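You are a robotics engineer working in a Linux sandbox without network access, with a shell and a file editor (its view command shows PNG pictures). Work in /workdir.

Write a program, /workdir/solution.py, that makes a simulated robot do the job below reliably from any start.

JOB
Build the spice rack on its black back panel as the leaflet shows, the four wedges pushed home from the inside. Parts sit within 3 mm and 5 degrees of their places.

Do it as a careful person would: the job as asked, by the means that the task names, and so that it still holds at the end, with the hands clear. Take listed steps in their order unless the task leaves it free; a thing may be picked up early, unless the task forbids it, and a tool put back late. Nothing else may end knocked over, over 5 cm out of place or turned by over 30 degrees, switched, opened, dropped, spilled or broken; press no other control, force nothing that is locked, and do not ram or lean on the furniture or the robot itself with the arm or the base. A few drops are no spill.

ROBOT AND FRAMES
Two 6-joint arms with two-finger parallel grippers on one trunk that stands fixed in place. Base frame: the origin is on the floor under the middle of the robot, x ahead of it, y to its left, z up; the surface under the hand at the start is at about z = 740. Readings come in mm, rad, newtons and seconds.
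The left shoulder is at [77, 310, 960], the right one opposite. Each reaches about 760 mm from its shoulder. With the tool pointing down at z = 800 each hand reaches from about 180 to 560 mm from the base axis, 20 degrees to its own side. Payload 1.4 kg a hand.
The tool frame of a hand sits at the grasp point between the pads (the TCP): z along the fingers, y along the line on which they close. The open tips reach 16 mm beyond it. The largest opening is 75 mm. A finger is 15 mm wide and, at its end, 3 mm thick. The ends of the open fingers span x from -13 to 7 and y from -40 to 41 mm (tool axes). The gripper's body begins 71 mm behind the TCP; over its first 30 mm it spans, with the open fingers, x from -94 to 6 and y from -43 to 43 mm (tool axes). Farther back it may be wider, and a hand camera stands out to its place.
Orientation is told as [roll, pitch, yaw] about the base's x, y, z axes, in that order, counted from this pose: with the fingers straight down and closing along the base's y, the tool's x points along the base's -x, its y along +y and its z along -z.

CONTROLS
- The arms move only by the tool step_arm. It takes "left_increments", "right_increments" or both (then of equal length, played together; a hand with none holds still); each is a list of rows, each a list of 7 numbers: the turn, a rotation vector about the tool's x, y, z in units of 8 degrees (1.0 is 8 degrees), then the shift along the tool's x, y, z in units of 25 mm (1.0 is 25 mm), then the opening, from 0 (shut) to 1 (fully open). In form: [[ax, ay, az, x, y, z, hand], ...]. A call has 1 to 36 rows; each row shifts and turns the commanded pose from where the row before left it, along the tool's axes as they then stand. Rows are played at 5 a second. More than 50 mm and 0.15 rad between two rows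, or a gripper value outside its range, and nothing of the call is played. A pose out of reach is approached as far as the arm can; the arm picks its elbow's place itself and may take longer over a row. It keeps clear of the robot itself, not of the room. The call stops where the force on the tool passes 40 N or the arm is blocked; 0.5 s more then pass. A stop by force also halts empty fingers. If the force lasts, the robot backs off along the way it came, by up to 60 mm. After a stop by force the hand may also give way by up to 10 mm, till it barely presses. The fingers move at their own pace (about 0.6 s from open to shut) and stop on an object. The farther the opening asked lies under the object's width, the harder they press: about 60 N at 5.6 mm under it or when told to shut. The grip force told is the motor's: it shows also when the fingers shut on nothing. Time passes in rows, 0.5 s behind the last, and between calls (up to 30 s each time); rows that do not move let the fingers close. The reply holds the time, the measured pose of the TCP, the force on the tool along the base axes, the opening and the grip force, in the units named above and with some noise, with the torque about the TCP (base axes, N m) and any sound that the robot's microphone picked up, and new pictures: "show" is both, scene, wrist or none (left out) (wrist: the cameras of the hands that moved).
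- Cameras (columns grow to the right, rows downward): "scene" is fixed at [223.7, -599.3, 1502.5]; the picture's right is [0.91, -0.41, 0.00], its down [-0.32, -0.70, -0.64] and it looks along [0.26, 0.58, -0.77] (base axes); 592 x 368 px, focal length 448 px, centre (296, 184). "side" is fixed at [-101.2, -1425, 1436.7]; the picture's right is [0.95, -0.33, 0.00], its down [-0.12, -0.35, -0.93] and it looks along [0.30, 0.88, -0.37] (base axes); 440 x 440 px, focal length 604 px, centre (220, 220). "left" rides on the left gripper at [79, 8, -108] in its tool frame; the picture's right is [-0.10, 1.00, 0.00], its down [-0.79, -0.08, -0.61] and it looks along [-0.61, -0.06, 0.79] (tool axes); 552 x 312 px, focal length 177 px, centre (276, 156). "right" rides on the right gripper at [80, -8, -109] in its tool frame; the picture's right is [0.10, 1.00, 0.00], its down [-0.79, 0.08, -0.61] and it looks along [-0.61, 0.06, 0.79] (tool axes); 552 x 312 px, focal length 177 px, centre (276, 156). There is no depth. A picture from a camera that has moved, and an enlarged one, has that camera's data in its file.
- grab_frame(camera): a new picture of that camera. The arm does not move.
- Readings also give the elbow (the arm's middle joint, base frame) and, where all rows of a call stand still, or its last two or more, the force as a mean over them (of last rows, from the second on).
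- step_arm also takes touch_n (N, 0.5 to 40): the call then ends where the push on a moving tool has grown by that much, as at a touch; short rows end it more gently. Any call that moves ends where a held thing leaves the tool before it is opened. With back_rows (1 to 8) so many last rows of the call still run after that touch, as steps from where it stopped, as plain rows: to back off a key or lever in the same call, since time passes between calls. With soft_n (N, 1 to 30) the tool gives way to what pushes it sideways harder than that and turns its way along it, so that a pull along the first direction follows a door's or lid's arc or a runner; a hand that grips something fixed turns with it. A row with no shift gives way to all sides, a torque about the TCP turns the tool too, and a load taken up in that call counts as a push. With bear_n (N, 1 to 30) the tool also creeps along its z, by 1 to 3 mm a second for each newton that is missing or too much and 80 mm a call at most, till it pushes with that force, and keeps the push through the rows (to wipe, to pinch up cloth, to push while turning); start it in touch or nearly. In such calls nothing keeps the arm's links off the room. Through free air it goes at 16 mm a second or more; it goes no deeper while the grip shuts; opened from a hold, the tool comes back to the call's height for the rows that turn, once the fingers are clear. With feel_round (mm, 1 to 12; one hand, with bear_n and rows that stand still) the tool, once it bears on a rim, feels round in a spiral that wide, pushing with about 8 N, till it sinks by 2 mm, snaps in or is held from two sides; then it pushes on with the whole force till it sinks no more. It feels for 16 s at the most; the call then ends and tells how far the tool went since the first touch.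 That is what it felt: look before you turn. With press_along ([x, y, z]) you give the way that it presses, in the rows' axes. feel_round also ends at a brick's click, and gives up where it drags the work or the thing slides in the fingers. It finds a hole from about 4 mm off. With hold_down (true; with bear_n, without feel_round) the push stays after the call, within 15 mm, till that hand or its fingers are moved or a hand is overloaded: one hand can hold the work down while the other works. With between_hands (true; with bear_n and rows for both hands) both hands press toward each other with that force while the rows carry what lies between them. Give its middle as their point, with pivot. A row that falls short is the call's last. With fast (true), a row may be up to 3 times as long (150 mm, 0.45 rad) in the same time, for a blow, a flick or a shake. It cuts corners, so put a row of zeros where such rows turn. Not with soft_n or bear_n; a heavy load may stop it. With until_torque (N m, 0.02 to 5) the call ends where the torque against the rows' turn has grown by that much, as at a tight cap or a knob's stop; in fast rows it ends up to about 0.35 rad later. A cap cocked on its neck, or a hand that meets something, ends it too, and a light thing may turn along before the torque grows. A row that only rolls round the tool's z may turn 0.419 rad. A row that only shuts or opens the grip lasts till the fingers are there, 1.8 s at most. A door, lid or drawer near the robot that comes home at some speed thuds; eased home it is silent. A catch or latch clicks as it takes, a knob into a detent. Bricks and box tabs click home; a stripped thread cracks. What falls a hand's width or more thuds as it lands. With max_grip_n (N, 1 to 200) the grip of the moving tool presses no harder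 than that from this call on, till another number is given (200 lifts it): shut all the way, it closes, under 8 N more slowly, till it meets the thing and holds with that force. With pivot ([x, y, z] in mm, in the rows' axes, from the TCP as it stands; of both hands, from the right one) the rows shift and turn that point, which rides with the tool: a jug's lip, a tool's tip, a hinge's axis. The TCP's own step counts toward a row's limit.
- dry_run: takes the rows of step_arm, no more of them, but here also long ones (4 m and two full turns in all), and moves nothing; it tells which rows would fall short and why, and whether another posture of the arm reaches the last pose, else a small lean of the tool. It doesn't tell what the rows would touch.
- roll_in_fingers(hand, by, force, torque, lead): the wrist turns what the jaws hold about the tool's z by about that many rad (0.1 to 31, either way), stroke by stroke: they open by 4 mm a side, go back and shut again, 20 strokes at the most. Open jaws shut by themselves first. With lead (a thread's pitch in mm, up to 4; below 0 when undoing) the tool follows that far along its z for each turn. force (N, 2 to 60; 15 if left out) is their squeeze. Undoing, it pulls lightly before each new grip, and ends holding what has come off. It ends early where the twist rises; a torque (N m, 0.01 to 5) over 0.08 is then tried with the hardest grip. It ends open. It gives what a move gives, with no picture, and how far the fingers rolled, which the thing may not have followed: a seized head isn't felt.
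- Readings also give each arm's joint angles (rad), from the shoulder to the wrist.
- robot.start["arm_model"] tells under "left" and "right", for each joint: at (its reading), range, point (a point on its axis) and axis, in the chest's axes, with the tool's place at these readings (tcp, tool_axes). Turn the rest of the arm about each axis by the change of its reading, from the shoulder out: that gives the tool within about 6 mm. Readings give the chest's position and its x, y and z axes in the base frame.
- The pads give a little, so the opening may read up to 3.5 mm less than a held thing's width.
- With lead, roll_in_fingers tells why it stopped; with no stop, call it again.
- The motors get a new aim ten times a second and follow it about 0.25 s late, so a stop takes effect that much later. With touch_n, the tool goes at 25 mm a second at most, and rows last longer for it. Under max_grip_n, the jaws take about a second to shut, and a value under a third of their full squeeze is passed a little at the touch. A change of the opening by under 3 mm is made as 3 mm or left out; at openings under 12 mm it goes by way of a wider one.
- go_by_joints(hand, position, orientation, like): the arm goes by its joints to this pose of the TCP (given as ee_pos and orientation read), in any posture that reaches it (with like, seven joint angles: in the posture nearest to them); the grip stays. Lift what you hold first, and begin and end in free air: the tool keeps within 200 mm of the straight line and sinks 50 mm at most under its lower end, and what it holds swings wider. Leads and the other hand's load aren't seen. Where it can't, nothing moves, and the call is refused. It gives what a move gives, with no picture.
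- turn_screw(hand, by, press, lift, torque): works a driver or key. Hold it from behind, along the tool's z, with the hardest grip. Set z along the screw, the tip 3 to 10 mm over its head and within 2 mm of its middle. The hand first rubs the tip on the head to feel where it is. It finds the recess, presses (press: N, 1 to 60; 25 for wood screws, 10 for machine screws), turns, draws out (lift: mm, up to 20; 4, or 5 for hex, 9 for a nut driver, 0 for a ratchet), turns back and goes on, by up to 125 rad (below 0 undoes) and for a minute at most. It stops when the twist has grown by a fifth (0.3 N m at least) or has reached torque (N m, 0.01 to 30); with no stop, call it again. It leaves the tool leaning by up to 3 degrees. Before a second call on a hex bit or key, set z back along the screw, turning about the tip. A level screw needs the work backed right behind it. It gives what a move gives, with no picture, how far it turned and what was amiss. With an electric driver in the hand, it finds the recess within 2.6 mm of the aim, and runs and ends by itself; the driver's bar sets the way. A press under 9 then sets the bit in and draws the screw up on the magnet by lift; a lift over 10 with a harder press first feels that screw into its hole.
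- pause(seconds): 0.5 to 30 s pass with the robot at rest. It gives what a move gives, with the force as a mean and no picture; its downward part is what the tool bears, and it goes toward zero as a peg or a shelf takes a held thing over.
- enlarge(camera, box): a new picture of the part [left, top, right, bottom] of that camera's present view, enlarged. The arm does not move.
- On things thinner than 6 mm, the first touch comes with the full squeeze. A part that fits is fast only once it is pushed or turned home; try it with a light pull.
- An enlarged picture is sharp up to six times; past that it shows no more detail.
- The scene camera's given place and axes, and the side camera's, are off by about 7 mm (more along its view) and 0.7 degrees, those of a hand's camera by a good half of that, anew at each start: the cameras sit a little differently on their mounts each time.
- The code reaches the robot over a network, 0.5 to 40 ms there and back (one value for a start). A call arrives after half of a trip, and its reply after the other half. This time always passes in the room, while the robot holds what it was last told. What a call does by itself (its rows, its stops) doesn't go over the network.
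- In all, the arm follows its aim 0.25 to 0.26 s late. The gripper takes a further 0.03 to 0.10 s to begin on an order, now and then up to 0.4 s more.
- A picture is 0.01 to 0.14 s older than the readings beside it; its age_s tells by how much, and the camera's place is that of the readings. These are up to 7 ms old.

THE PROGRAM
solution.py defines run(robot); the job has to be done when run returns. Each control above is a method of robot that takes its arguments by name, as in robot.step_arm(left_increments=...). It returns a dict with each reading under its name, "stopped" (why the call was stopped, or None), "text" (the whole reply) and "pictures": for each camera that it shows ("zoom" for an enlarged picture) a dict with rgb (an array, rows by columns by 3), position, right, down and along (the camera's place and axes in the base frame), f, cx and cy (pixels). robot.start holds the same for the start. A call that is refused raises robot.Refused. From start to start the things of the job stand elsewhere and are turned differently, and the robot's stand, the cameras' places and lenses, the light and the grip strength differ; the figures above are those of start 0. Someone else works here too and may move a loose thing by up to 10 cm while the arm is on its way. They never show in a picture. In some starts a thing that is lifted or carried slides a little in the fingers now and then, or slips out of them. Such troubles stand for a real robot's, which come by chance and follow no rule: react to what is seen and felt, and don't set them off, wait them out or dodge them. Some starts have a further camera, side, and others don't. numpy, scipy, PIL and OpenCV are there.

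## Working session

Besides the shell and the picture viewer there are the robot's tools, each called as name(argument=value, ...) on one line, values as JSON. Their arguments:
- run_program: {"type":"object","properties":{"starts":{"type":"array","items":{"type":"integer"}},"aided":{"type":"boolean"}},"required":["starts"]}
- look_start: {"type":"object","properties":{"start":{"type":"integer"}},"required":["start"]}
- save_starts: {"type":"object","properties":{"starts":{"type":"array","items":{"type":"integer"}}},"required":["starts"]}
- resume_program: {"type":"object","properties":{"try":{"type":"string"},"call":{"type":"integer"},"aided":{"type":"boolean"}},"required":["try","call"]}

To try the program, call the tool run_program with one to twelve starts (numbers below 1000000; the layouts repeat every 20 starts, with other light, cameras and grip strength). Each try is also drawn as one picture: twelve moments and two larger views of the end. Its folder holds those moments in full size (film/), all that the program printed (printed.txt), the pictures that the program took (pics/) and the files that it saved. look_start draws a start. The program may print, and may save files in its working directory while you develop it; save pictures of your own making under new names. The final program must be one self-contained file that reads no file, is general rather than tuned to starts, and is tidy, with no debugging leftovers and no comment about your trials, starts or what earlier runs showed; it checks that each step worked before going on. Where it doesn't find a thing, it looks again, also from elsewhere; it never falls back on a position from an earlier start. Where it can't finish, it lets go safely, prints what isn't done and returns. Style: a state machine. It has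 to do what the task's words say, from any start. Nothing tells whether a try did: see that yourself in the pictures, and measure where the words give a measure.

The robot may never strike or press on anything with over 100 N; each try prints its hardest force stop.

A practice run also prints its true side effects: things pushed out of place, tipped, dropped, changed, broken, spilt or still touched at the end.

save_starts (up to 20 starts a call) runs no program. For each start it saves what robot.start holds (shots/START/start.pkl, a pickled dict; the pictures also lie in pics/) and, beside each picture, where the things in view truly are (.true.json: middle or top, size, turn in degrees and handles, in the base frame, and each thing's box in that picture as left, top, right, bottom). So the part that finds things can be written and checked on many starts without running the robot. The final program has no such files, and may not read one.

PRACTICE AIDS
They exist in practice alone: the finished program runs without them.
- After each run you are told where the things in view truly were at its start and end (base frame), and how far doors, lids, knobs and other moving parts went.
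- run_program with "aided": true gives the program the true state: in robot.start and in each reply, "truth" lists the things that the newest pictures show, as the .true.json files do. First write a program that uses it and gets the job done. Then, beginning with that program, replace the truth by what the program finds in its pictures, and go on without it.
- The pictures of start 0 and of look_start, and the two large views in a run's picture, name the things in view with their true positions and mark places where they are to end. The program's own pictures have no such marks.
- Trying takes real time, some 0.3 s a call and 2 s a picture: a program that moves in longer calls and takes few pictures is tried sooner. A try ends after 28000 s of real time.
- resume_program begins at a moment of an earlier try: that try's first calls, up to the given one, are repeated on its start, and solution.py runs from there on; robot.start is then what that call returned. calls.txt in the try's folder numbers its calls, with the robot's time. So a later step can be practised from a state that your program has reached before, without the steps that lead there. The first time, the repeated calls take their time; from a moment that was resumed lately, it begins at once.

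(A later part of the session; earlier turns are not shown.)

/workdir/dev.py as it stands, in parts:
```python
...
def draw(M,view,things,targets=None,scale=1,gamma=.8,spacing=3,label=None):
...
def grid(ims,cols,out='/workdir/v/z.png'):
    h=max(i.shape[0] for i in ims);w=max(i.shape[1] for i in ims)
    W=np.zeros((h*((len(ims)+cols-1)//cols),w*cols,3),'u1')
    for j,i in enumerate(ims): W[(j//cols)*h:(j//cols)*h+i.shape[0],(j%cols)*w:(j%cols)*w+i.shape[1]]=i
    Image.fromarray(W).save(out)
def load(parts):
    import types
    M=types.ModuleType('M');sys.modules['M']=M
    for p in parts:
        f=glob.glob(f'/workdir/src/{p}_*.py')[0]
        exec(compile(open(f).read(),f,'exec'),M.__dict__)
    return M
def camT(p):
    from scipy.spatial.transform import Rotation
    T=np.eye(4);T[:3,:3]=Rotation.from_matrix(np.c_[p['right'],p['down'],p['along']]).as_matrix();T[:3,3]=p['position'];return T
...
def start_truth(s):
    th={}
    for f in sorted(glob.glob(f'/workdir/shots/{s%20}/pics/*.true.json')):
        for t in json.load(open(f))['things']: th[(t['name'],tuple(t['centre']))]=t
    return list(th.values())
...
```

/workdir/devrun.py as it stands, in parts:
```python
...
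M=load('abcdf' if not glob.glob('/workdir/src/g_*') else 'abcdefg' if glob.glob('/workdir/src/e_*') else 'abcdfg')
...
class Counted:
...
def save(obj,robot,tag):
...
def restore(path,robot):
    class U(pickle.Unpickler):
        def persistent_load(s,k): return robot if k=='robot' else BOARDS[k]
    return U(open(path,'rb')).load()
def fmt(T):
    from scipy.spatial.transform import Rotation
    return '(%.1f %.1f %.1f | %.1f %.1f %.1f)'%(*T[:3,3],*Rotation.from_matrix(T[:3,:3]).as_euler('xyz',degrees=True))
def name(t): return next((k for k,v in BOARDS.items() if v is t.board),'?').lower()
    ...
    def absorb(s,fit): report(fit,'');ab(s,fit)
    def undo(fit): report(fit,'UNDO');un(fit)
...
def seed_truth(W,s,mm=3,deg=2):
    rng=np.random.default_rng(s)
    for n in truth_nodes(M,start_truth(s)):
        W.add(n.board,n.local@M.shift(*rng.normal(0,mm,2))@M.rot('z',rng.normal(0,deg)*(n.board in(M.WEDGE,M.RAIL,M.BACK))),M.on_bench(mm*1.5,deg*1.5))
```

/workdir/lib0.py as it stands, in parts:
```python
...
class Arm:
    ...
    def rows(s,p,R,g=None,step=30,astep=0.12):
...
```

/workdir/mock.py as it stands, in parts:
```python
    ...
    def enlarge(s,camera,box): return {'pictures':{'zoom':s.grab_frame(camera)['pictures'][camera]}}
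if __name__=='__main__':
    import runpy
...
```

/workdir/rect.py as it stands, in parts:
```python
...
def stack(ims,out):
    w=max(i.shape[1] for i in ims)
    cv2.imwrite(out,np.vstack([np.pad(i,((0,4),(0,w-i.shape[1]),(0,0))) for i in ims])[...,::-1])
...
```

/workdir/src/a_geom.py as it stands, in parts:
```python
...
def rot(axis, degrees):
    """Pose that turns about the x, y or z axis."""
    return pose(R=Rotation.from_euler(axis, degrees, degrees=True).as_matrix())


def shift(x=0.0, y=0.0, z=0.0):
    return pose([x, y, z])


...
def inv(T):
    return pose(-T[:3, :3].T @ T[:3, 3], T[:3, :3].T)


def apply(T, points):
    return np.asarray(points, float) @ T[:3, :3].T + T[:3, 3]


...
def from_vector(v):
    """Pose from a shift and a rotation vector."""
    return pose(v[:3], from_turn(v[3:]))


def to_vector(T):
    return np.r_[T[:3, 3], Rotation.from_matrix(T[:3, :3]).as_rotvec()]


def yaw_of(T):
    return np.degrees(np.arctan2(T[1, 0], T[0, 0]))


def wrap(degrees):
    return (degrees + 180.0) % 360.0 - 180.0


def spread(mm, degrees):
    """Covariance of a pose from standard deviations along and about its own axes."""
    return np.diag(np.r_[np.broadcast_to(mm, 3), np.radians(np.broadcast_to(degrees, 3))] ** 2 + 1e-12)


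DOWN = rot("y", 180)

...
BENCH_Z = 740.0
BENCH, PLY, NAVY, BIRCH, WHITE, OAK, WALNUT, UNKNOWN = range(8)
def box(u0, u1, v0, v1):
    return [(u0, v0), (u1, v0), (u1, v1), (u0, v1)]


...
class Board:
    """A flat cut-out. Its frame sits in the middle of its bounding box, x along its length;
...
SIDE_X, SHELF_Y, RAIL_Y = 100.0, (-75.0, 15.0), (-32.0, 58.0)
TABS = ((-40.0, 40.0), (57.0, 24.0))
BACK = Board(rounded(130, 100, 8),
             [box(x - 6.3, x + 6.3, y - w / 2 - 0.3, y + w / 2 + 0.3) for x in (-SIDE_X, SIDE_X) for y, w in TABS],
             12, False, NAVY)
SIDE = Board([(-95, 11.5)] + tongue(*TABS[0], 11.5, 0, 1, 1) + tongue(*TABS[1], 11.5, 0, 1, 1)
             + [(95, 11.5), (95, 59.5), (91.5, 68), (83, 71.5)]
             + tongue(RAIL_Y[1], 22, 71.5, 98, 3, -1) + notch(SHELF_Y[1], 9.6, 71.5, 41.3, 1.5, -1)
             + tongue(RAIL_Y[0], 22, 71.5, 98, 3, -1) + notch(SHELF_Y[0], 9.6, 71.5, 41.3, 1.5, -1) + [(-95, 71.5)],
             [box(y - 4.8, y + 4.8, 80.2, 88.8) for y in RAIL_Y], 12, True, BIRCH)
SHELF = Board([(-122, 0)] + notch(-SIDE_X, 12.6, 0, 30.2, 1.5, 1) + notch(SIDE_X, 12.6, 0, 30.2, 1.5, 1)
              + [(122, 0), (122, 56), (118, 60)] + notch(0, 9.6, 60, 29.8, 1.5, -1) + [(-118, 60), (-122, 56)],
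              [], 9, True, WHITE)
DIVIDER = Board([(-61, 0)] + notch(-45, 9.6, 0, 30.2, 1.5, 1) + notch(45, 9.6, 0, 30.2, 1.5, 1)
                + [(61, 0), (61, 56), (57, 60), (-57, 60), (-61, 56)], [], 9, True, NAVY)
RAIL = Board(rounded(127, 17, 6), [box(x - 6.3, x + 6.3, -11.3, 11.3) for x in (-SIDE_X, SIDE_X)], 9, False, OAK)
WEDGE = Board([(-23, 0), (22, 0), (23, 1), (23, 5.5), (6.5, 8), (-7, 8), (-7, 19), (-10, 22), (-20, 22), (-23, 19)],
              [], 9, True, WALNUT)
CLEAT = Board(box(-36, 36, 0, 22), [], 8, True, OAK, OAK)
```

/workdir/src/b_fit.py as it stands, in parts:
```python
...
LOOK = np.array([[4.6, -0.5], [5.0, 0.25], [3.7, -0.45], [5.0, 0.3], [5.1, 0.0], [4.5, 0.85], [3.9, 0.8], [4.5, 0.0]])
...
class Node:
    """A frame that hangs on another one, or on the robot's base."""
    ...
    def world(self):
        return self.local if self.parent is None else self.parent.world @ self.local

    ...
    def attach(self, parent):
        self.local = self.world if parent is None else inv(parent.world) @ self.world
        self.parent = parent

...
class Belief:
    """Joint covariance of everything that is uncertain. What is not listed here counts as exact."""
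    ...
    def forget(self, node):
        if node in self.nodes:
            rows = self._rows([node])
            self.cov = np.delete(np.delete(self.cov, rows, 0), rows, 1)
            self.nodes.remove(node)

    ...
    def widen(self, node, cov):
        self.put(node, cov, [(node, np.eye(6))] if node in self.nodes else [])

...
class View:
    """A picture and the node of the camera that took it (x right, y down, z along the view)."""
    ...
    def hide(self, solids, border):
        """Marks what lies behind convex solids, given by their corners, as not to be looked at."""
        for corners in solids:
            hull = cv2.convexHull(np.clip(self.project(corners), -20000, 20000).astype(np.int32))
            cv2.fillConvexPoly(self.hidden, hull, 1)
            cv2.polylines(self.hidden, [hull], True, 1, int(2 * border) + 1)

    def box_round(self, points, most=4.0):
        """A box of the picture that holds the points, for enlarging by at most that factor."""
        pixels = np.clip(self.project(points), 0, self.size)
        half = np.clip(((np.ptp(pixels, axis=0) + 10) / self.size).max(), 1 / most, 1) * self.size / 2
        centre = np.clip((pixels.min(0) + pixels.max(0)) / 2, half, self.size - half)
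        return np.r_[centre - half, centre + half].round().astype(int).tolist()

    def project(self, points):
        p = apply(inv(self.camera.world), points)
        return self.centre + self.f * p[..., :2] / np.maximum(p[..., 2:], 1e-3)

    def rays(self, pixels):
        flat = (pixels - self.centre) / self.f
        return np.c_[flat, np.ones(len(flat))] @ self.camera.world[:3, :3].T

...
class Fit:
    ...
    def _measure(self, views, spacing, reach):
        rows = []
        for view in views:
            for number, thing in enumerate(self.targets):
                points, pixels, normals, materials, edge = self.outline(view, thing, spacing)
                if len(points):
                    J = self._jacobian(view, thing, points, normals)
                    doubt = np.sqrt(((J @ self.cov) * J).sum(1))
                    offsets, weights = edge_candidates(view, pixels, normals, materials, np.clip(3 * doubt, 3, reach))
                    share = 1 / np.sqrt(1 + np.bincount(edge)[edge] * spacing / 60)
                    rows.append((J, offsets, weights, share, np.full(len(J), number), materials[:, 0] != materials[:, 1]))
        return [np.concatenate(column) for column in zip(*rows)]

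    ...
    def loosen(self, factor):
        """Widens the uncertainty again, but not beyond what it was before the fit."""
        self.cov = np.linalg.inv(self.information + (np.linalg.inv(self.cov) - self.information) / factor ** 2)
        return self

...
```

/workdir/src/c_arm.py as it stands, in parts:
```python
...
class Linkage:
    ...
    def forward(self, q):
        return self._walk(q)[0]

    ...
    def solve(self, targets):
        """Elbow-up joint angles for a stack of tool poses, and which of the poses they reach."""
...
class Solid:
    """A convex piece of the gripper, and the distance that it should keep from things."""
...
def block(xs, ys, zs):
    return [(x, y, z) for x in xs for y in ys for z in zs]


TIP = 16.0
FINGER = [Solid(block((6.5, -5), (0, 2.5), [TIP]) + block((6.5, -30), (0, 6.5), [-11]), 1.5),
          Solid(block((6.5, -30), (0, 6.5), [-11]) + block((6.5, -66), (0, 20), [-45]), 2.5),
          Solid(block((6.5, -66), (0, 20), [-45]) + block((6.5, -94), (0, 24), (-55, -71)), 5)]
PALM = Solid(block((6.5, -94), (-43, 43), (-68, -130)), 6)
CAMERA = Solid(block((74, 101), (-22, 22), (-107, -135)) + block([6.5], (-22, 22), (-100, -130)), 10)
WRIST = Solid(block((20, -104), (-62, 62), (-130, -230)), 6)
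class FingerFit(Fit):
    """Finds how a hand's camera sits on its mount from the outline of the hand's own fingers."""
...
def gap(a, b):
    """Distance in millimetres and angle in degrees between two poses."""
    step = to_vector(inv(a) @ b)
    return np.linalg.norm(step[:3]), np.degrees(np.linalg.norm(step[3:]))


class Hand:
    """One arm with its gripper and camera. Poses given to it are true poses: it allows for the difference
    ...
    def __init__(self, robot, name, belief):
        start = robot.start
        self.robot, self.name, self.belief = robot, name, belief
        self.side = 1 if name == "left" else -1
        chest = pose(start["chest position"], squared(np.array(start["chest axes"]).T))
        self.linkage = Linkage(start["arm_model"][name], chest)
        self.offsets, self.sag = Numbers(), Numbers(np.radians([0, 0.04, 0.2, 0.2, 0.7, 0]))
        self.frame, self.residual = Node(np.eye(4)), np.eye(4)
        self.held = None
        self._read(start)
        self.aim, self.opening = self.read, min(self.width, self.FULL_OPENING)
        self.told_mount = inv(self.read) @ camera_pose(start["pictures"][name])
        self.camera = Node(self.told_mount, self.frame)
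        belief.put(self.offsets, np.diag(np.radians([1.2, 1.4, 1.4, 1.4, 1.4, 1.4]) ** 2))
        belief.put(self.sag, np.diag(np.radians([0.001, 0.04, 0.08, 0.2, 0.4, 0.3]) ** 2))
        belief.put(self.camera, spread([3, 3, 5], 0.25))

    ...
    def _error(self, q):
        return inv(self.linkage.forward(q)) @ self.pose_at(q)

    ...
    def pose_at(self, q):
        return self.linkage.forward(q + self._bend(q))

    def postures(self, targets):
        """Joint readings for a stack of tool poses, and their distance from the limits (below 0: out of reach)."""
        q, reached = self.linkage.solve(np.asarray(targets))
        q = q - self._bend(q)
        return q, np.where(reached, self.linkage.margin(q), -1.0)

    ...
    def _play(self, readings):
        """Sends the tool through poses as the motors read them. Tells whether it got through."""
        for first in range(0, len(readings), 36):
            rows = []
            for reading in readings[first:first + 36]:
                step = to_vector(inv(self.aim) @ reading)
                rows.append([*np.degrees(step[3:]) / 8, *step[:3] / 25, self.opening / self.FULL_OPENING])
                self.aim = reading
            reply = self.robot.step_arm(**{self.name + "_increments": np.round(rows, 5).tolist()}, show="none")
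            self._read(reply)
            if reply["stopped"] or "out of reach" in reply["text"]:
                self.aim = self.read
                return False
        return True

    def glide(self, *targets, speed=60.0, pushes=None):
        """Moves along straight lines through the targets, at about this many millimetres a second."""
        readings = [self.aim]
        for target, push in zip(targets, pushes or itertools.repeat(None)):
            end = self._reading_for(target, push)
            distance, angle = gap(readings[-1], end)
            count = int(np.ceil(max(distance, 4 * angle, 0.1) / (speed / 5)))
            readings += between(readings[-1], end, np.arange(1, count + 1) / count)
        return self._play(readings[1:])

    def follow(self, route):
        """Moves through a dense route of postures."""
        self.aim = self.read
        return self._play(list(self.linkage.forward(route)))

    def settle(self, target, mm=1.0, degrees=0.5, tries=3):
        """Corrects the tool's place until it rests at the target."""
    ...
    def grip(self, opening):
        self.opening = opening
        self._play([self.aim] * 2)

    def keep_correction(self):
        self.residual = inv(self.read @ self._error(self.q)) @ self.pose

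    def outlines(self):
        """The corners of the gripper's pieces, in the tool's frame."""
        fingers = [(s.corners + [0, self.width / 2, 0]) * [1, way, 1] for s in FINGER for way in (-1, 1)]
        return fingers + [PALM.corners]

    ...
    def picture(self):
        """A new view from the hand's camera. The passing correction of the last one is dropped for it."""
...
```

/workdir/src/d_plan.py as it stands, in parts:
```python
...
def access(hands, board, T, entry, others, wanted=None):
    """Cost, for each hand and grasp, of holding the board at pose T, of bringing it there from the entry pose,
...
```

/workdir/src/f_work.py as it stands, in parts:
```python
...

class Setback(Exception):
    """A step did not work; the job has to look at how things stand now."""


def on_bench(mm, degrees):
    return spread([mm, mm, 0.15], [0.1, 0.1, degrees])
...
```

View /workdir/v/z.png

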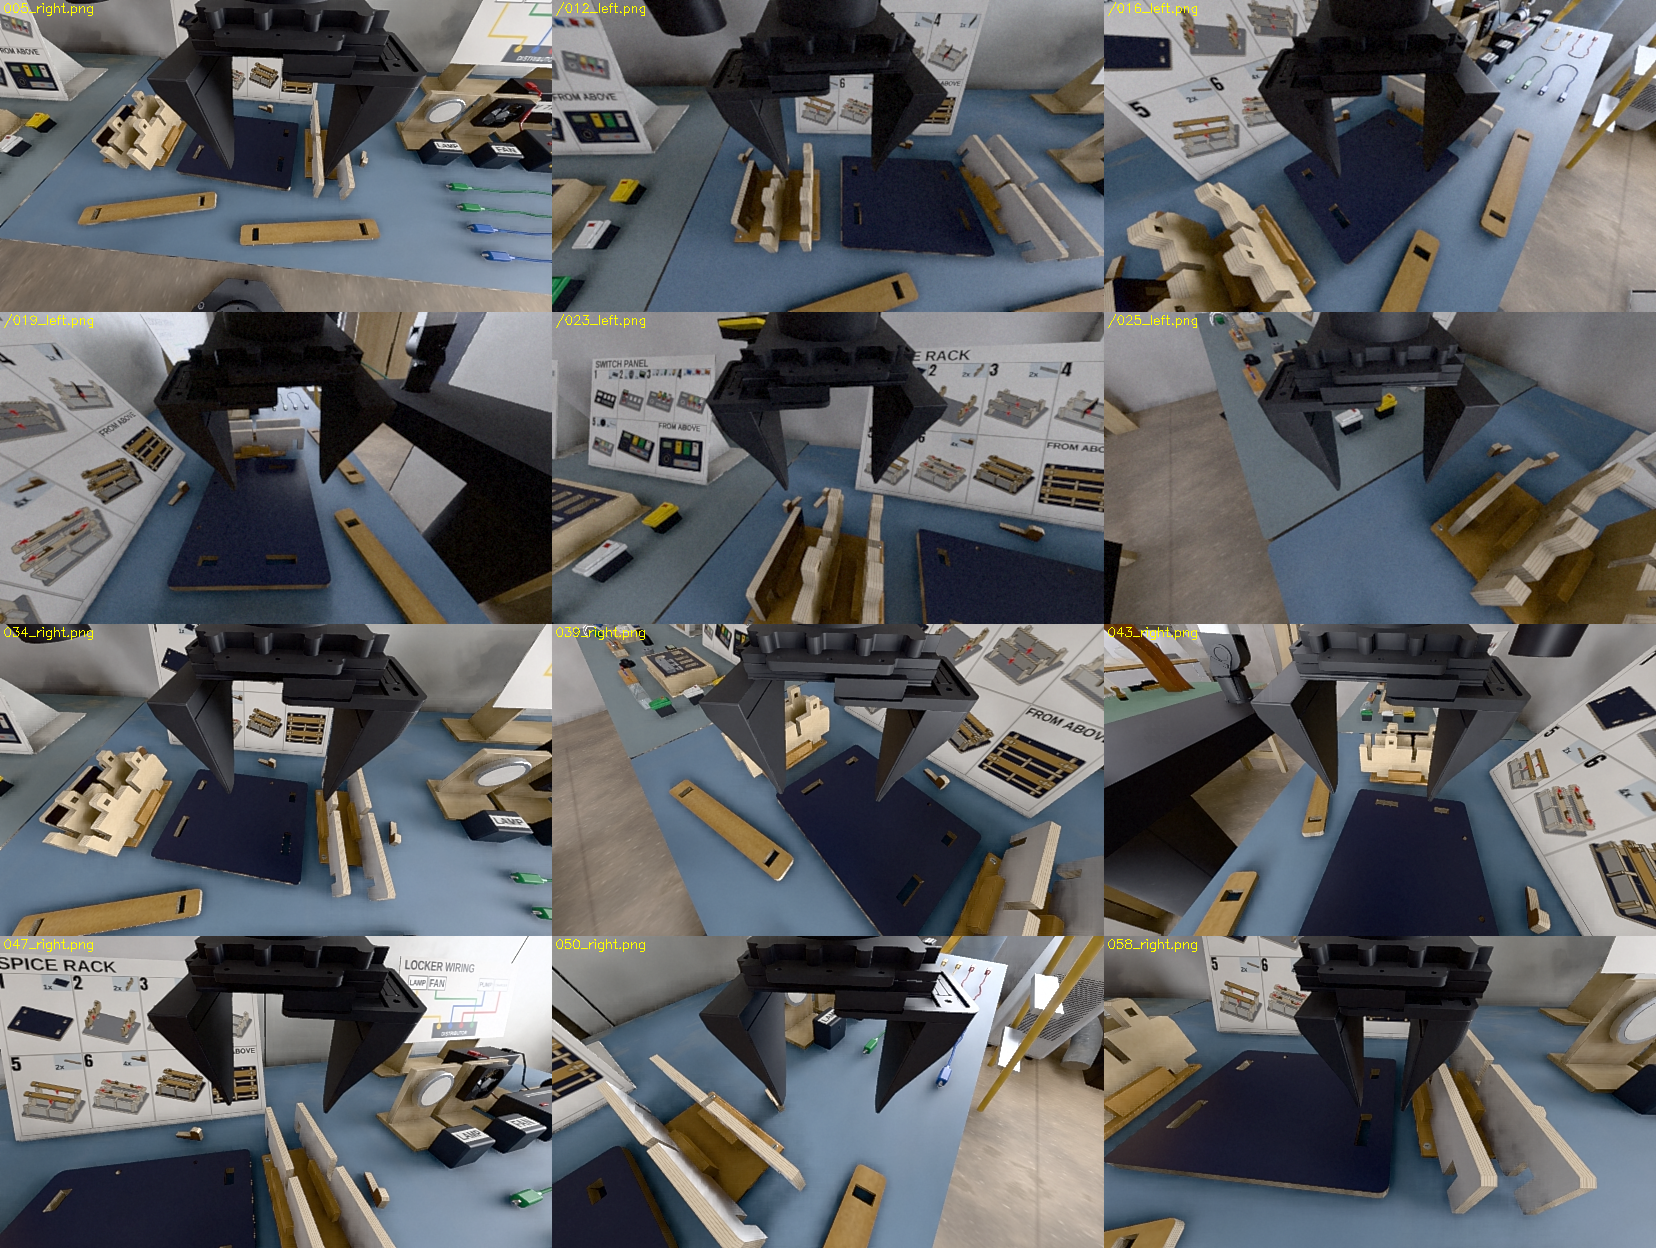

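```bash
cd /workdir && cat > t4.py <<'E'
from devrun import *
globals().update(M.__dict__)
class R: pass
W=restore('runs/013_start0/state_45.pkl',R())
def load_view(W,f):
    j=json.load(open(f.replace('.png','.json')));j['rgb']=np.array(Image.open(f).convert('RGB'))
    h=W.hands[0] if 'left' in f else W.hands[1]
    read=camT(j)@inv(h.told_mount);q=h.linkage.solve(read[None])[0][0]
    fr=Node(read@h._error(q));W.belief.put(fr,h.JITTER)
    v=View(j,Node(h.camera.local,fr));h.width=75;v.hide([apply(fr.local,c) for c in h.outlines()],2)
    return v
if __name__=='__main__':
    print([t for t in start_truth(0) if t['name']=='leaflet'])
    vs=[load_view(W,f'runs/013_start0/pics/{n}.png') for n in('047_right','023_left','039_right','043_right','016_left','019_left')]
    # rays through hand-picked corners (upright picture coordinates)
    def ray(v,u,w): return v.camera.world[:3,3],v.rays(np.array([[551-u,311-w]],float))[0]
    def onz(o,d,z): return o+d*(z-o[2])/d[2]
    print('foot L',onz(*ray(vs[0],16,205),740),'foot R',onz(*ray(vs[0],265,178),740),onz(*ray(vs[2],1001-552,826-624),740))
    for lean in (15,20,25):
        L=Board(box(-210,210,0,280),[],4,True,WHITE,WHITE)
        T=shift(692,-15,740)@rot('z',-93)@rot('x',-lean)@shift(z=140)
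        n=Node(T,None,L)
        ims=[draw(M,v,W.things+[n],[n]) for v in vs[:3]]
        globals().setdefault('all_',[]).extend([i[::-1,::-1] for i in ims])
    grid(all_,3)
E
python t4.py
```

```text
(no output)
```

View /workdir/v/z.png

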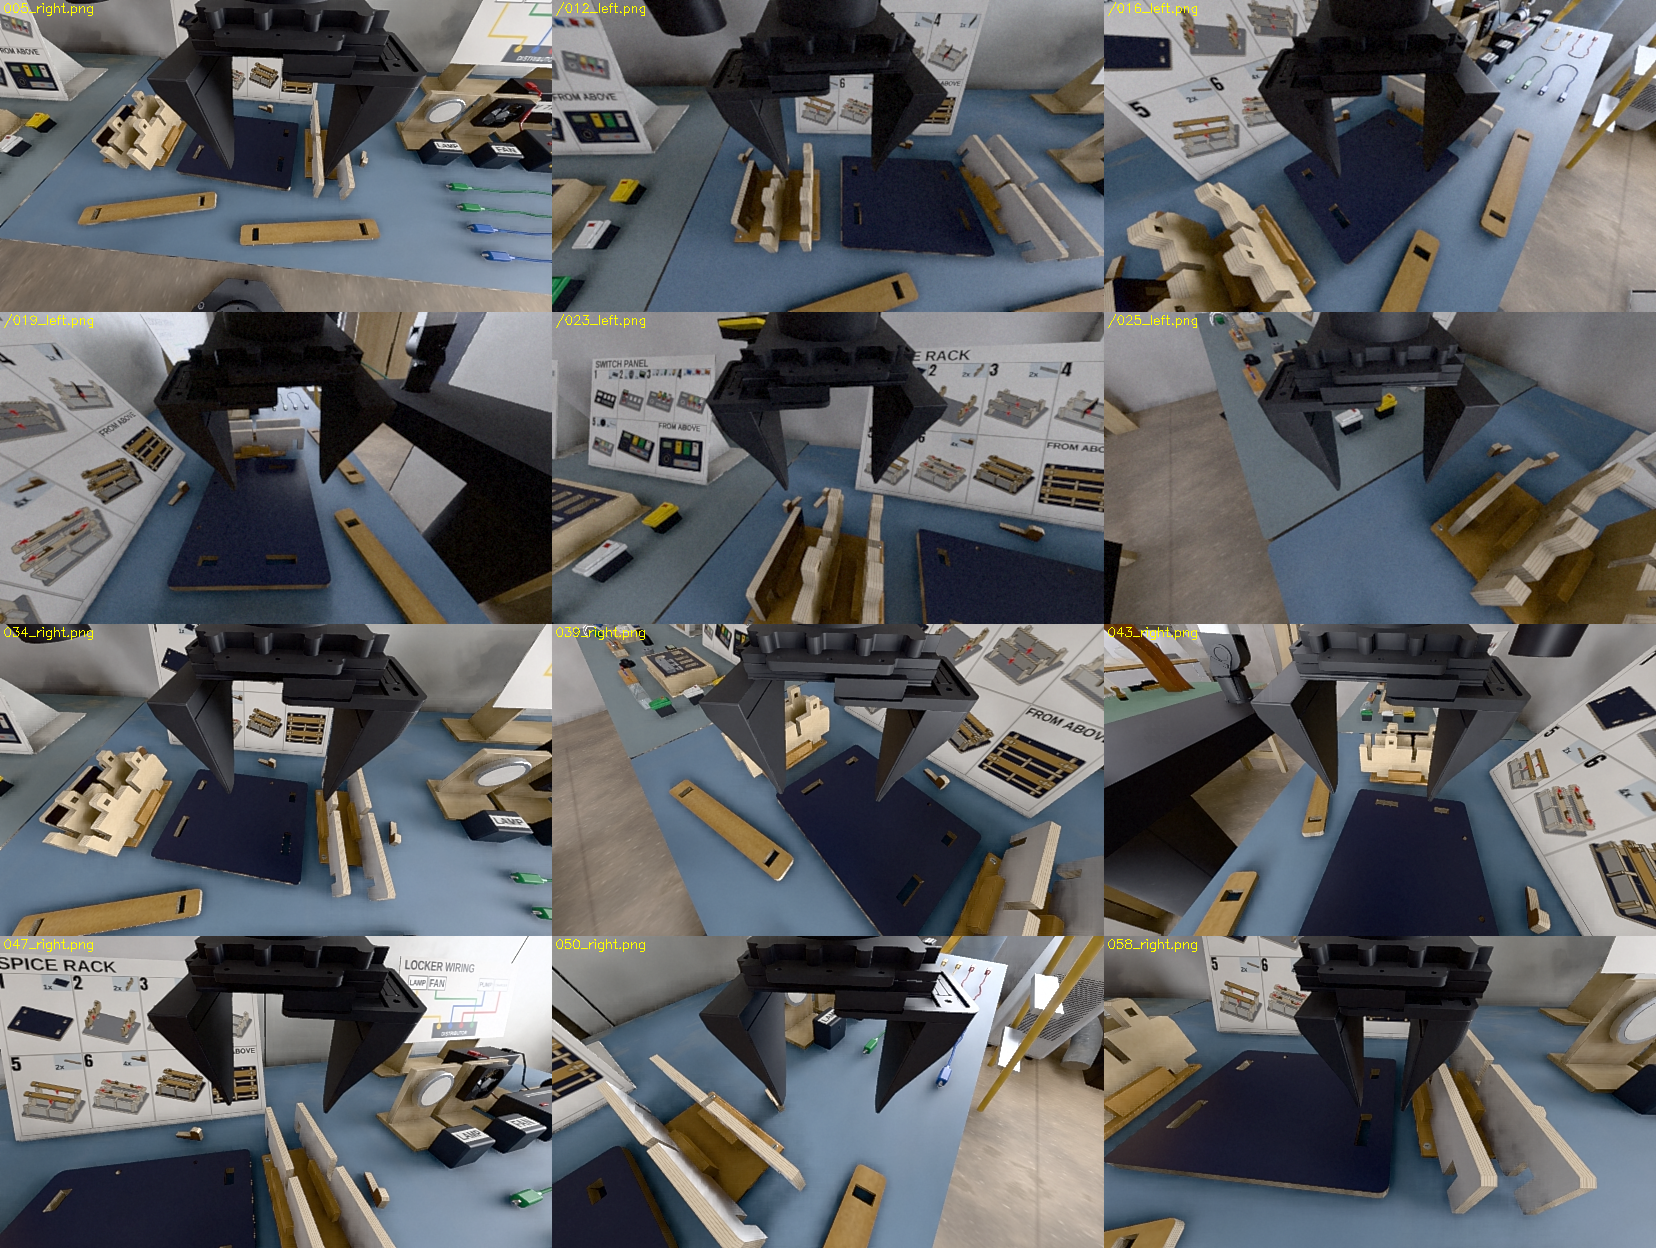

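```bash
cd /workdir && echo "globals().update({k:v for k,v in M.__dict__.items() if not k.startswith('__')})" >> devrun.py && sed -i '/^globals().update(M.__dict__)/d' t4.py && sed -i 's/for lean in (15,20,25)/for lean in (25,)/' t4.py && python t4.py
```

```text
[]
foot L [697.76 192.19 740.  ] foot R [ 673.55 -228.1   740.  ] [ 628.53 -197.66  740.  ]
```

View /workdir/v/z.png

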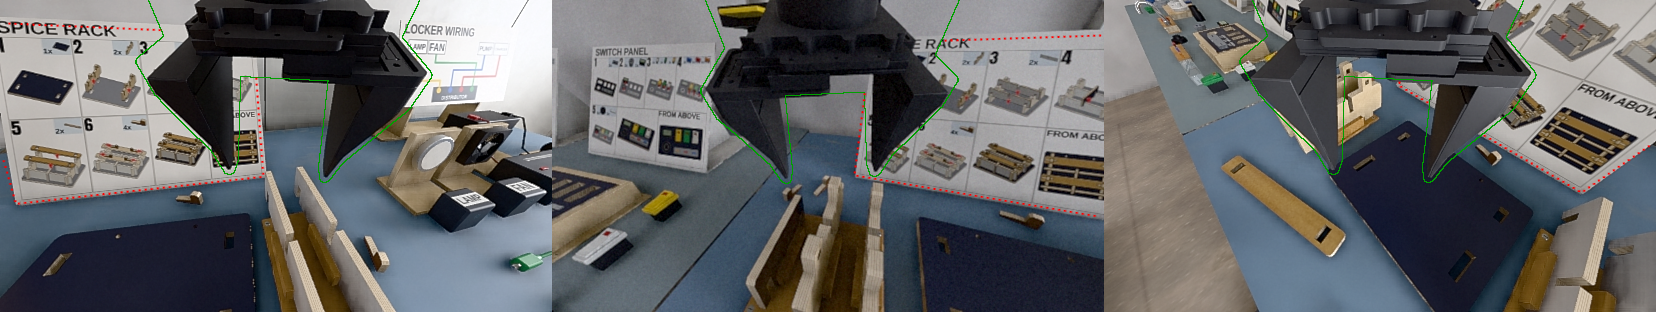

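```bash
cd /workdir && python - <<'E'
import re
def sub(f,a,b):
    s=open(f).read();assert s.count(a)==1,(f,a,s.count(a));open(f,'w').write(s.replace(a,b))
# geometry
sub('src/a_geom.py','CLEAT = Board(box(-36, 36, 0, 22), [], 8, True, OAK, OAK)','''CLEAT = Board(box(-36, 36, 0, 22), [], 8, True, OAK, OAK)
PLATE = Board(box(-70, 70, -28, 28), [], 6, False, OAK, OAK)
LEAFLET = Board(box(-210, 210, 0, 297), [], 4, True, WHITE, WHITE)
FIXTURES = (CLEAT, PLATE, LEAFLET)
NAMES = {BACK: "back panel", SIDE: "side panel", SHELF: "shelf", DIVIDER: "divider", RAIL: "rail", WEDGE: "wedge"}''')
sub('src/a_geom.py','DOWN = rot("y", 180)','''def levelled(T, z):
    """The pose stood upright at a height."""
    return shift(T[0, 3], T[1, 3], z) @ rot("z", yaw_of(T))


class Setback(Exception):
    """A step did not work; the job has to look at how things stand now."""


DOWN = rot("y", 180)''')
# only edges with contrast count as found or missing
sub('src/b_fit.py','rows.append((J, offsets, weights, share, np.full(len(J), number), materials[:, 0] != materials[:, 1]))',
'''plain = (np.abs(np.diff(LOOK[materials], axis=1)) > 0.45).any((1, 2)) & (materials != UNKNOWN).all(1)
                    rows.append((J, offsets, weights, share, np.full(len(J), number), plain))''')
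sub('src/c_arm.py','''"""Sends the tool through poses as the motors read them. Tells whether it got through."""''','''"""Sends the tool through poses as the motors read them."""''')
sub('src/c_arm.py','''                self.aim = self.read
                return False
        return True
''','''                self.aim = self.read
                raise Setback(f"the {self.name} arm stopped: {reply['stopped'] or 'out of reach'}")
''')
sub('src/c_arm.py','return self._play(readings[1:])','self._play(readings[1:])')
sub('src/c_arm.py','return self._play(list(self.linkage.forward(route)))','self._play(list(self.linkage.forward(route)))')
sub('src/f_work.py','''class Setback(Exception):
    """A step did not work; the job has to look at how things stand now."""


''','')
E
cat > t5.py <<'E'
from t4 import *
vs=[load_view(W,f'runs/013_start0/pics/{n}.png') for n in('012_left','025_left','043_right','047_right','050_right','034_right')]
fx=[]
for t in list(W.things):
    if t.board in(SIDE,SHELF,DIVIDER):
        fx.append(Node(levelled(t.world,743),None,PLATE))
        for s in(-1,1): fx.append(Node(levelled(t.world,757)@shift(y=s*(t.board.size[1]/2+5)),None,CLEAT))
ims=[]
for v in vs:
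    im=draw(M,v,W.things+fx,fx,scale=3,spacing=2);p=v.project(np.array([f.world[:3,3] for f in fx if f.world[1,3]*v.camera.world[1,3]>0])).mean(0)*3 if 0 else None
    side=1 if v in vs[:3] else -1
    p=v.project(np.array([f.world[:3,3] for f in fx if f.world[1,3]*side>0])).mean(0)*3
    x0=int(np.clip(p[0]-220,0,552*3-440));y0=int(np.clip(p[1]-190,0,312*3-380));ims.append(im[y0:y0+380,x0:x0+440][::-1,::-1])
grid(ims,3)
h=W.hands[0];T=np.array([shift(300+i%100,i%300,800)@DOWN for i in range(3000)]);t=time.time();h.postures(T);print(time.time()-t)
t=time.time();s=[t for t in W.things if t.board is SIDE][0];access(W.hands,SIDE,s.world,shift(z=30)@s.world,[t for t in W.things if t is not s]+fx);print(time.time()-t)
E
python t5.py
```

```text
0.06910133361816406
0.2518308162689209
```

View /workdir/v/z.png

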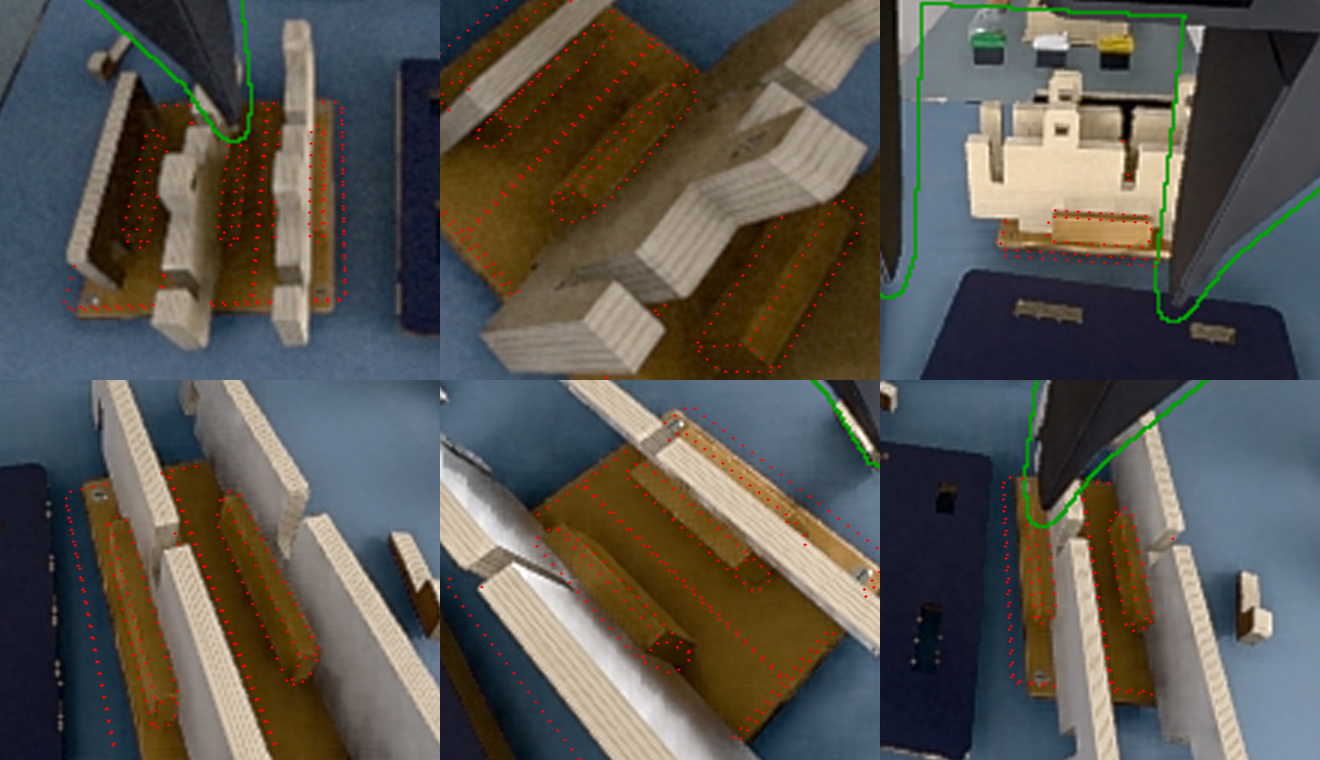

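```bash
cd /workdir && sed -i 's/PLATE = Board(box(-70, 70, -28, 28)/PLATE = Board(box(-74, 74, -22, 22)/' src/a_geom.py && cat > src/d_plan.py <<'E'


# ---------------------------------------------------------------- grasps and free space

class Grasp:
    """A way to hold a part: the tool's pose in the part's frame, the width between the pads, and its drawback."""

    def __init__(self, tip, turn, tilt, width, air, cost):
        corner = 5.7 * abs(np.sin(np.radians(tilt)))
        self.tool = shift(*tip) @ shift(z=corner) @ rot("z", turn) @ rot("y", -tilt) @ DOWN @ shift(-1, 0, -TIP)
        self.width, self.opening = width, width + 2 * air
        self.cost = cost + ((tilt - 5) / 22) ** 2


def grasps(spots, width, air, turns=(0, 180), tilts=(-20, -10, 0, 8, 16, 24, 32, 40, 48)):
    """Grasps with the fingertips at each of the spots, given as (x, y, z, drawback)."""
    return [Grasp(spot[:3], turn, tilt, width, air, spot[3]) for spot in spots for turn in turns for tilt in tilts]


GRASPS = {
    BACK: grasps([(x, TABS[0][0], -2.5, 0) for x in (-118.15, 118.15)], 23.7, 4.5, (90, -90), (-10, 0, 10, 20, 30)),
    SIDE: grasps([(u, 0, -12, (u / 35) ** 2) for u in (-50, -25, 0, 25, 50)], 12, 9),
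    SHELF: grasps([(u, 0, -7, (u / 35) ** 2) for u in (-50, -25, 0, 25, 50)], 9, 9),
    DIVIDER: grasps([(u, 0, z, (u / 20) ** 2 + z / 15) for u in (-12, 0, 12) for z in (0, 10)], 9, 9),
    RAIL: grasps([(u, 0, -3, (u / 40) ** 2) for u in (-60, -30, 0, 30, 60)], 34, 9),
    WEDGE: grasps([(-18, 0, -6, 0)], 9, 8) + grasps([(-4, 0, -9, 1.5)], 9, 8) + grasps([(0, 0, -9, 3)], 46, 7, (90, -90)),
}
HOVER, LIFT = shift(z=-55), shift(z=35)


class Obstacles:
    """Things that the gripper, and what it carries, must keep off."""

    ENOUGH = 15.0

    def __init__(self, things, points=np.zeros((0, 3))):
        self.points = np.vstack([points] + [apply(t.world, t.board.skin) for t in things])

    def plus(self, board, T):
        return Obstacles([Node(T, None, board)], self.points)

    def around(self, T, radius=330):
        return Obstacles([], self.points[np.linalg.norm(self.points - T[:3, 3], axis=1) < radius])

    def clearance(self, tool, width, load=None):
        """How much more room there is than the least that is needed, in millimetres."""
        local = apply(inv(tool), self.points)
        near = local[(np.abs(local - [0, 0, -105]) < [125, 85, 145]).all(1)]
        folded = np.c_[near[:, 0], np.abs(near[:, 1]) - width / 2, near[:, 2]]
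        tests = [(s, folded, [0, width / 2, 0]) for s in FINGER] + [(s, near, 0) for s in (PALM, CAMERA, WRIST)]
        room = self.ENOUGH
        for solid, points, offset in tests + ([(load, local, 0)] if load else []):
            corners = solid.corners + offset
            lowest = apply(tool, corners if solid is load else np.vstack([corners, corners * [1, -1, 1]]))[:, 2].min()
            above_bench = lowest - BENCH_Z - solid.margin if solid is not FINGER[0] else 5 * (lowest - BENCH_Z - 0.3)
            room = min(room, above_bench, solid.distance(points).min(initial=np.inf) - solid.margin)
        return room

    def room_for(self, board, T):
        """Distance from the board's bounding box to the nearest thing that reaches above its foot."""
        local = apply(inv(T), self.points)
        local = local[local[:, 2] > 1.5 - board.size[2] / 2]
        return (np.abs(local) - board.size / 2)[:, :2].max(1).min(initial=np.inf)


def posture_cost(margin):
    return np.where(margin > 0.06, (0.22 / (np.maximum(margin, 0) + 0.05)) ** 2, np.inf)


def reach(hands, board, poses, costs):
    """For each of the board's poses, the least total of the given costs and the posture's, over hands and grasps."""
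    best = np.full(len(poses), np.inf)
    for hand, row in zip(hands, costs):
        useful = [k for k in np.argsort(row)[:24] if np.isfinite(row[k])]
        if useful and len(poses):
            tools = np.array(poses)[:, None] @ np.array([GRASPS[board][k].tool for k in useful])
            margin = hand.postures(tools.reshape(-1, 4, 4))[1].reshape(len(poses), -1)
            best = np.minimum(best, (posture_cost(margin) + row[useful]).min(1))
    return best


def access(hands, board, T, entry, obstacles, costs=0.0):
    """Adds to the costs, for each hand and grasp, that of holding the board at pose T, of bringing it there from
    the entry pose, and of coming and going with open fingers. Infinite where that cannot be done."""
    choices, obstacles = GRASPS[board], obstacles.around(T)
    with_board = obstacles.plus(board, T)
    tools = np.array([[T @ g.tool, T @ g.tool @ HOVER, entry @ g.tool, T @ g.tool @ shift(z=-25)] for g in choices])
    costs = costs + np.array([posture_cost(hand.postures(tools[:, :3].reshape(-1, 4, 4))[1].reshape(-1, 3).min(1))
                              for hand in hands])
    for k in np.flatnonzero(np.isfinite(costs).any(0)):
        room = min([obstacles.clearance(tool, choices[k].width) for tool in tools[k, [0, 2]]]
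                   + [with_board.clearance(tool, choices[k].opening) for tool in tools[k, [0, 1, 3]]])
        costs[:, k] += choices[k].cost / 2 + 2 / (1 + room) if room >= 0 else np.inf
    return costs


def stopover(hands, board, spots, taking, placing, now, later):
    """The best of the spots, given as (pose, drawback), for putting a board down between two grasps.
    Returns the cost of both moves, the costs of the first for each hand and grasp, and the pose."""
    poses, drawbacks = [T for T, _ in spots], np.array([drawback for _, drawback in spots])
    bounds = reach(hands, board, poses, taking) + reach(hands, board, poses, placing) + drawbacks
    best = (np.inf, None, None)
    for tried, k in enumerate(np.argsort(bounds)[:60]):
        if bounds[k] + 0.1 * tried + 0.5 >= best[0]:
            break
        second = access(hands, board, poses[k], LIFT @ poses[k], later, placing).min() + drawbacks[k]
        if second + taking.min() < best[0]:
            first = access(hands, board, poses[k], LIFT @ poses[k], now, taking)
            if first.min() + second < best[0]:
                best = (first.min() + second, first, poses[k])
    return best


def raised(q, share):
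    """A posture on the way from q to the arm being drawn in and up."""
    return q + share * (np.array([q[0], 0.15, 1.6, 1.3, np.pi / 2, q[5]]) - q)


def find_route(hand, goal, obstacles, load):
    """Postures, one for each row of a move, that lead to the goal posture with room to spare."""
    width = max(hand.width, hand.opening)
    ends = [hand.pose_at(q) for q in (hand.q, goal)]
    end_room = [obstacles.clearance(T, width, load) for T in ends]
    best = None
    for shares in sorted(itertools.product((0, 0.2, 0.4, 0.7, 1.0), repeat=2), key=sum):
        stops = [hand.q, raised(hand.q, shares[0]), raised(goal, shares[1]), goal]
        fine = np.vstack([a + np.linspace(0, 1, 61)[1:, None] * (b - a) for a, b in zip(stops, stops[1:])])
        tools = hand.pose_at(np.vstack([hand.q, fine]))
        turns = Rotation.from_matrix(tools[:-1, :3, :3].swapaxes(1, 2) @ tools[1:, :3, :3]).magnitude()
        effort = np.cumsum(np.maximum(np.linalg.norm(np.diff(tools[:, :3, 3], axis=0), axis=1) / 36, turns / 0.11) + 1e-9)
        rows = int(np.ceil(effort[-1])) + 1
        ease = np.arange(1, 3 * rows + 1) / (3 * rows)
        route = np.stack([np.interp(ease * effort[-1], effort, joint) for joint in fine.T], 1)
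        lack = 0.0
        for T in hand.pose_at(route):
            need = min([12.0] + [room + 0.3 * gap(T, end)[0] - 1.5 for room, end in zip(end_room, ends)])
            lack = max(lack, need - obstacles.clearance(T, width, load))
            if best is not None and lack >= best[0]:
                break
        if best is None or lack < best[0]:
            best = (lack, route[2::3])
        if lack <= 0:
            break
    return best[1]


class BenchMap:
    """A grid over the bench that tells where it is known to be bare."""

    PITCH = 4.0
    CORNER = np.array([120.0, -600.0])
    SHAPE = (180, 300)

    def __init__(self):
        self.cells = np.indices(self.SHAPE).transpose(1, 2, 0) * self.PITCH + self.CORNER
        self.bare = np.zeros(self.SHAPE, bool)

    def under(self, board, T, margin=0.0):
        """The cells under the board's bounding box."""
        outline = apply(T, board.corners() + margin * np.sign(board.corners()))[:, :2]
        mask = np.zeros(self.SHAPE, np.uint8)
        hull = cv2.convexHull(np.rint((outline - self.CORNER)[:, ::-1] / self.PITCH * 8).astype(np.int32))
        return cv2.fillConvexPoly(mask, hull, 1, shift=3) > 0

    def spots(self, board, taken, patch=20):
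        """For each patch of the bench and each heading, the roomiest pose for the board, and its drawback."""
        free = self.bare & ~np.any([self.under(t.board, t.world) for t in taken], axis=0)
        room = cv2.distanceTransform(free.astype(np.uint8), cv2.DIST_L2, 3) * self.PITCH
        half = int(board.size[0] / 2 / self.PITCH) + 3
        offsets = np.indices((2 * half + 1,) * 2).transpose(1, 2, 0) * self.PITCH - half * self.PITCH
        found = []
        for yaw in range(0, 360, 30 if board is WEDGE else 15):
            footprint = (np.abs(offsets @ rot("z", yaw)[:2, :2]) <= board.size[:2] / 2 + 1).all(-1)
            least = cv2.erode(room, footprint.astype(np.uint8), borderValue=0)
            for i, j in itertools.product(*[range(0, n, patch) for n in self.SHAPE]):
                part = least[i:i + patch, j:j + patch].clip(0, 45)
                if part.max() >= 14:
                    centre = self.cells[i:, j:][np.unravel_index(part.argmax(), part.shape)]
                    found.append((shift(*centre, BENCH_Z + board.size[2] / 2) @ rot("z", yaw), (22 / part.max()) ** 2))
        return found
E
cat > src/f_work.py <<'E'


# ---------------------------------------------------------------- looking, taking and putting down

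def on_bench(mm, degrees):
    return spread([mm, mm, 0.15], [0.1, 0.1, degrees])


def play_in_fingers(part, mm, degrees):
    """Covariance, in the part's frame, of a slide and a twist between the pads."""
    R, p = inv(part.local)[:3, :3], inv(part.local)[:3, 3]
    gain = np.block([[R, np.cross(np.eye(3), p) @ R], [np.zeros((3, 3)), R]])
    return gain @ spread([mm, 0.4, mm], [0.7, degrees, 0.7]) @ gain.T


class Workplace:
    """The two hands and what they know of the bench."""

    SEEN = 0.4

    def __init__(self, robot):
        self.robot, self.belief, self.bench = robot, Belief(), BenchMap()
        self.hands = [Hand(robot, name, self.belief) for name in ("left", "right")]
        self.things, self.clutter = [], np.zeros((0, 3))

    def add(self, board, T, cov=None, parent=None):
        thing = Node(T, parent, board)
        self.things.append(thing)
        if cov is not None:
            self.belief.put(thing, cov)
        return thing

    def add_holder(self, part):
        """Adds the plate and the cleats that keep a board upright."""
        self.add(PLATE, levelled(part.world, BENCH_Z + 3))
        for way in (-1, 1):
            self.add(CLEAT, levelled(part.world, BENCH_Z + 17) @ shift(y=way * (part.board.size[1] / 2 + 5)))

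    def standing(self, *but):
        """All things that no hand holds."""
        return [t for t in self.things if t not in but and t not in [hand.held for hand in self.hands]]

    def obstacles(self, *but):
        return Obstacles(self.standing(*but), self.clutter)

    def parts_near(self, T, distance, *but):
        return [t for t in self.standing(*but) if t.board not in FIXTURES
                and np.linalg.norm(apply(t.world, t.board.skin) - T[:3, 3], axis=1).min() < distance]

    # -- looking

    def find_mount(self, hand):
        view = hand.picture()
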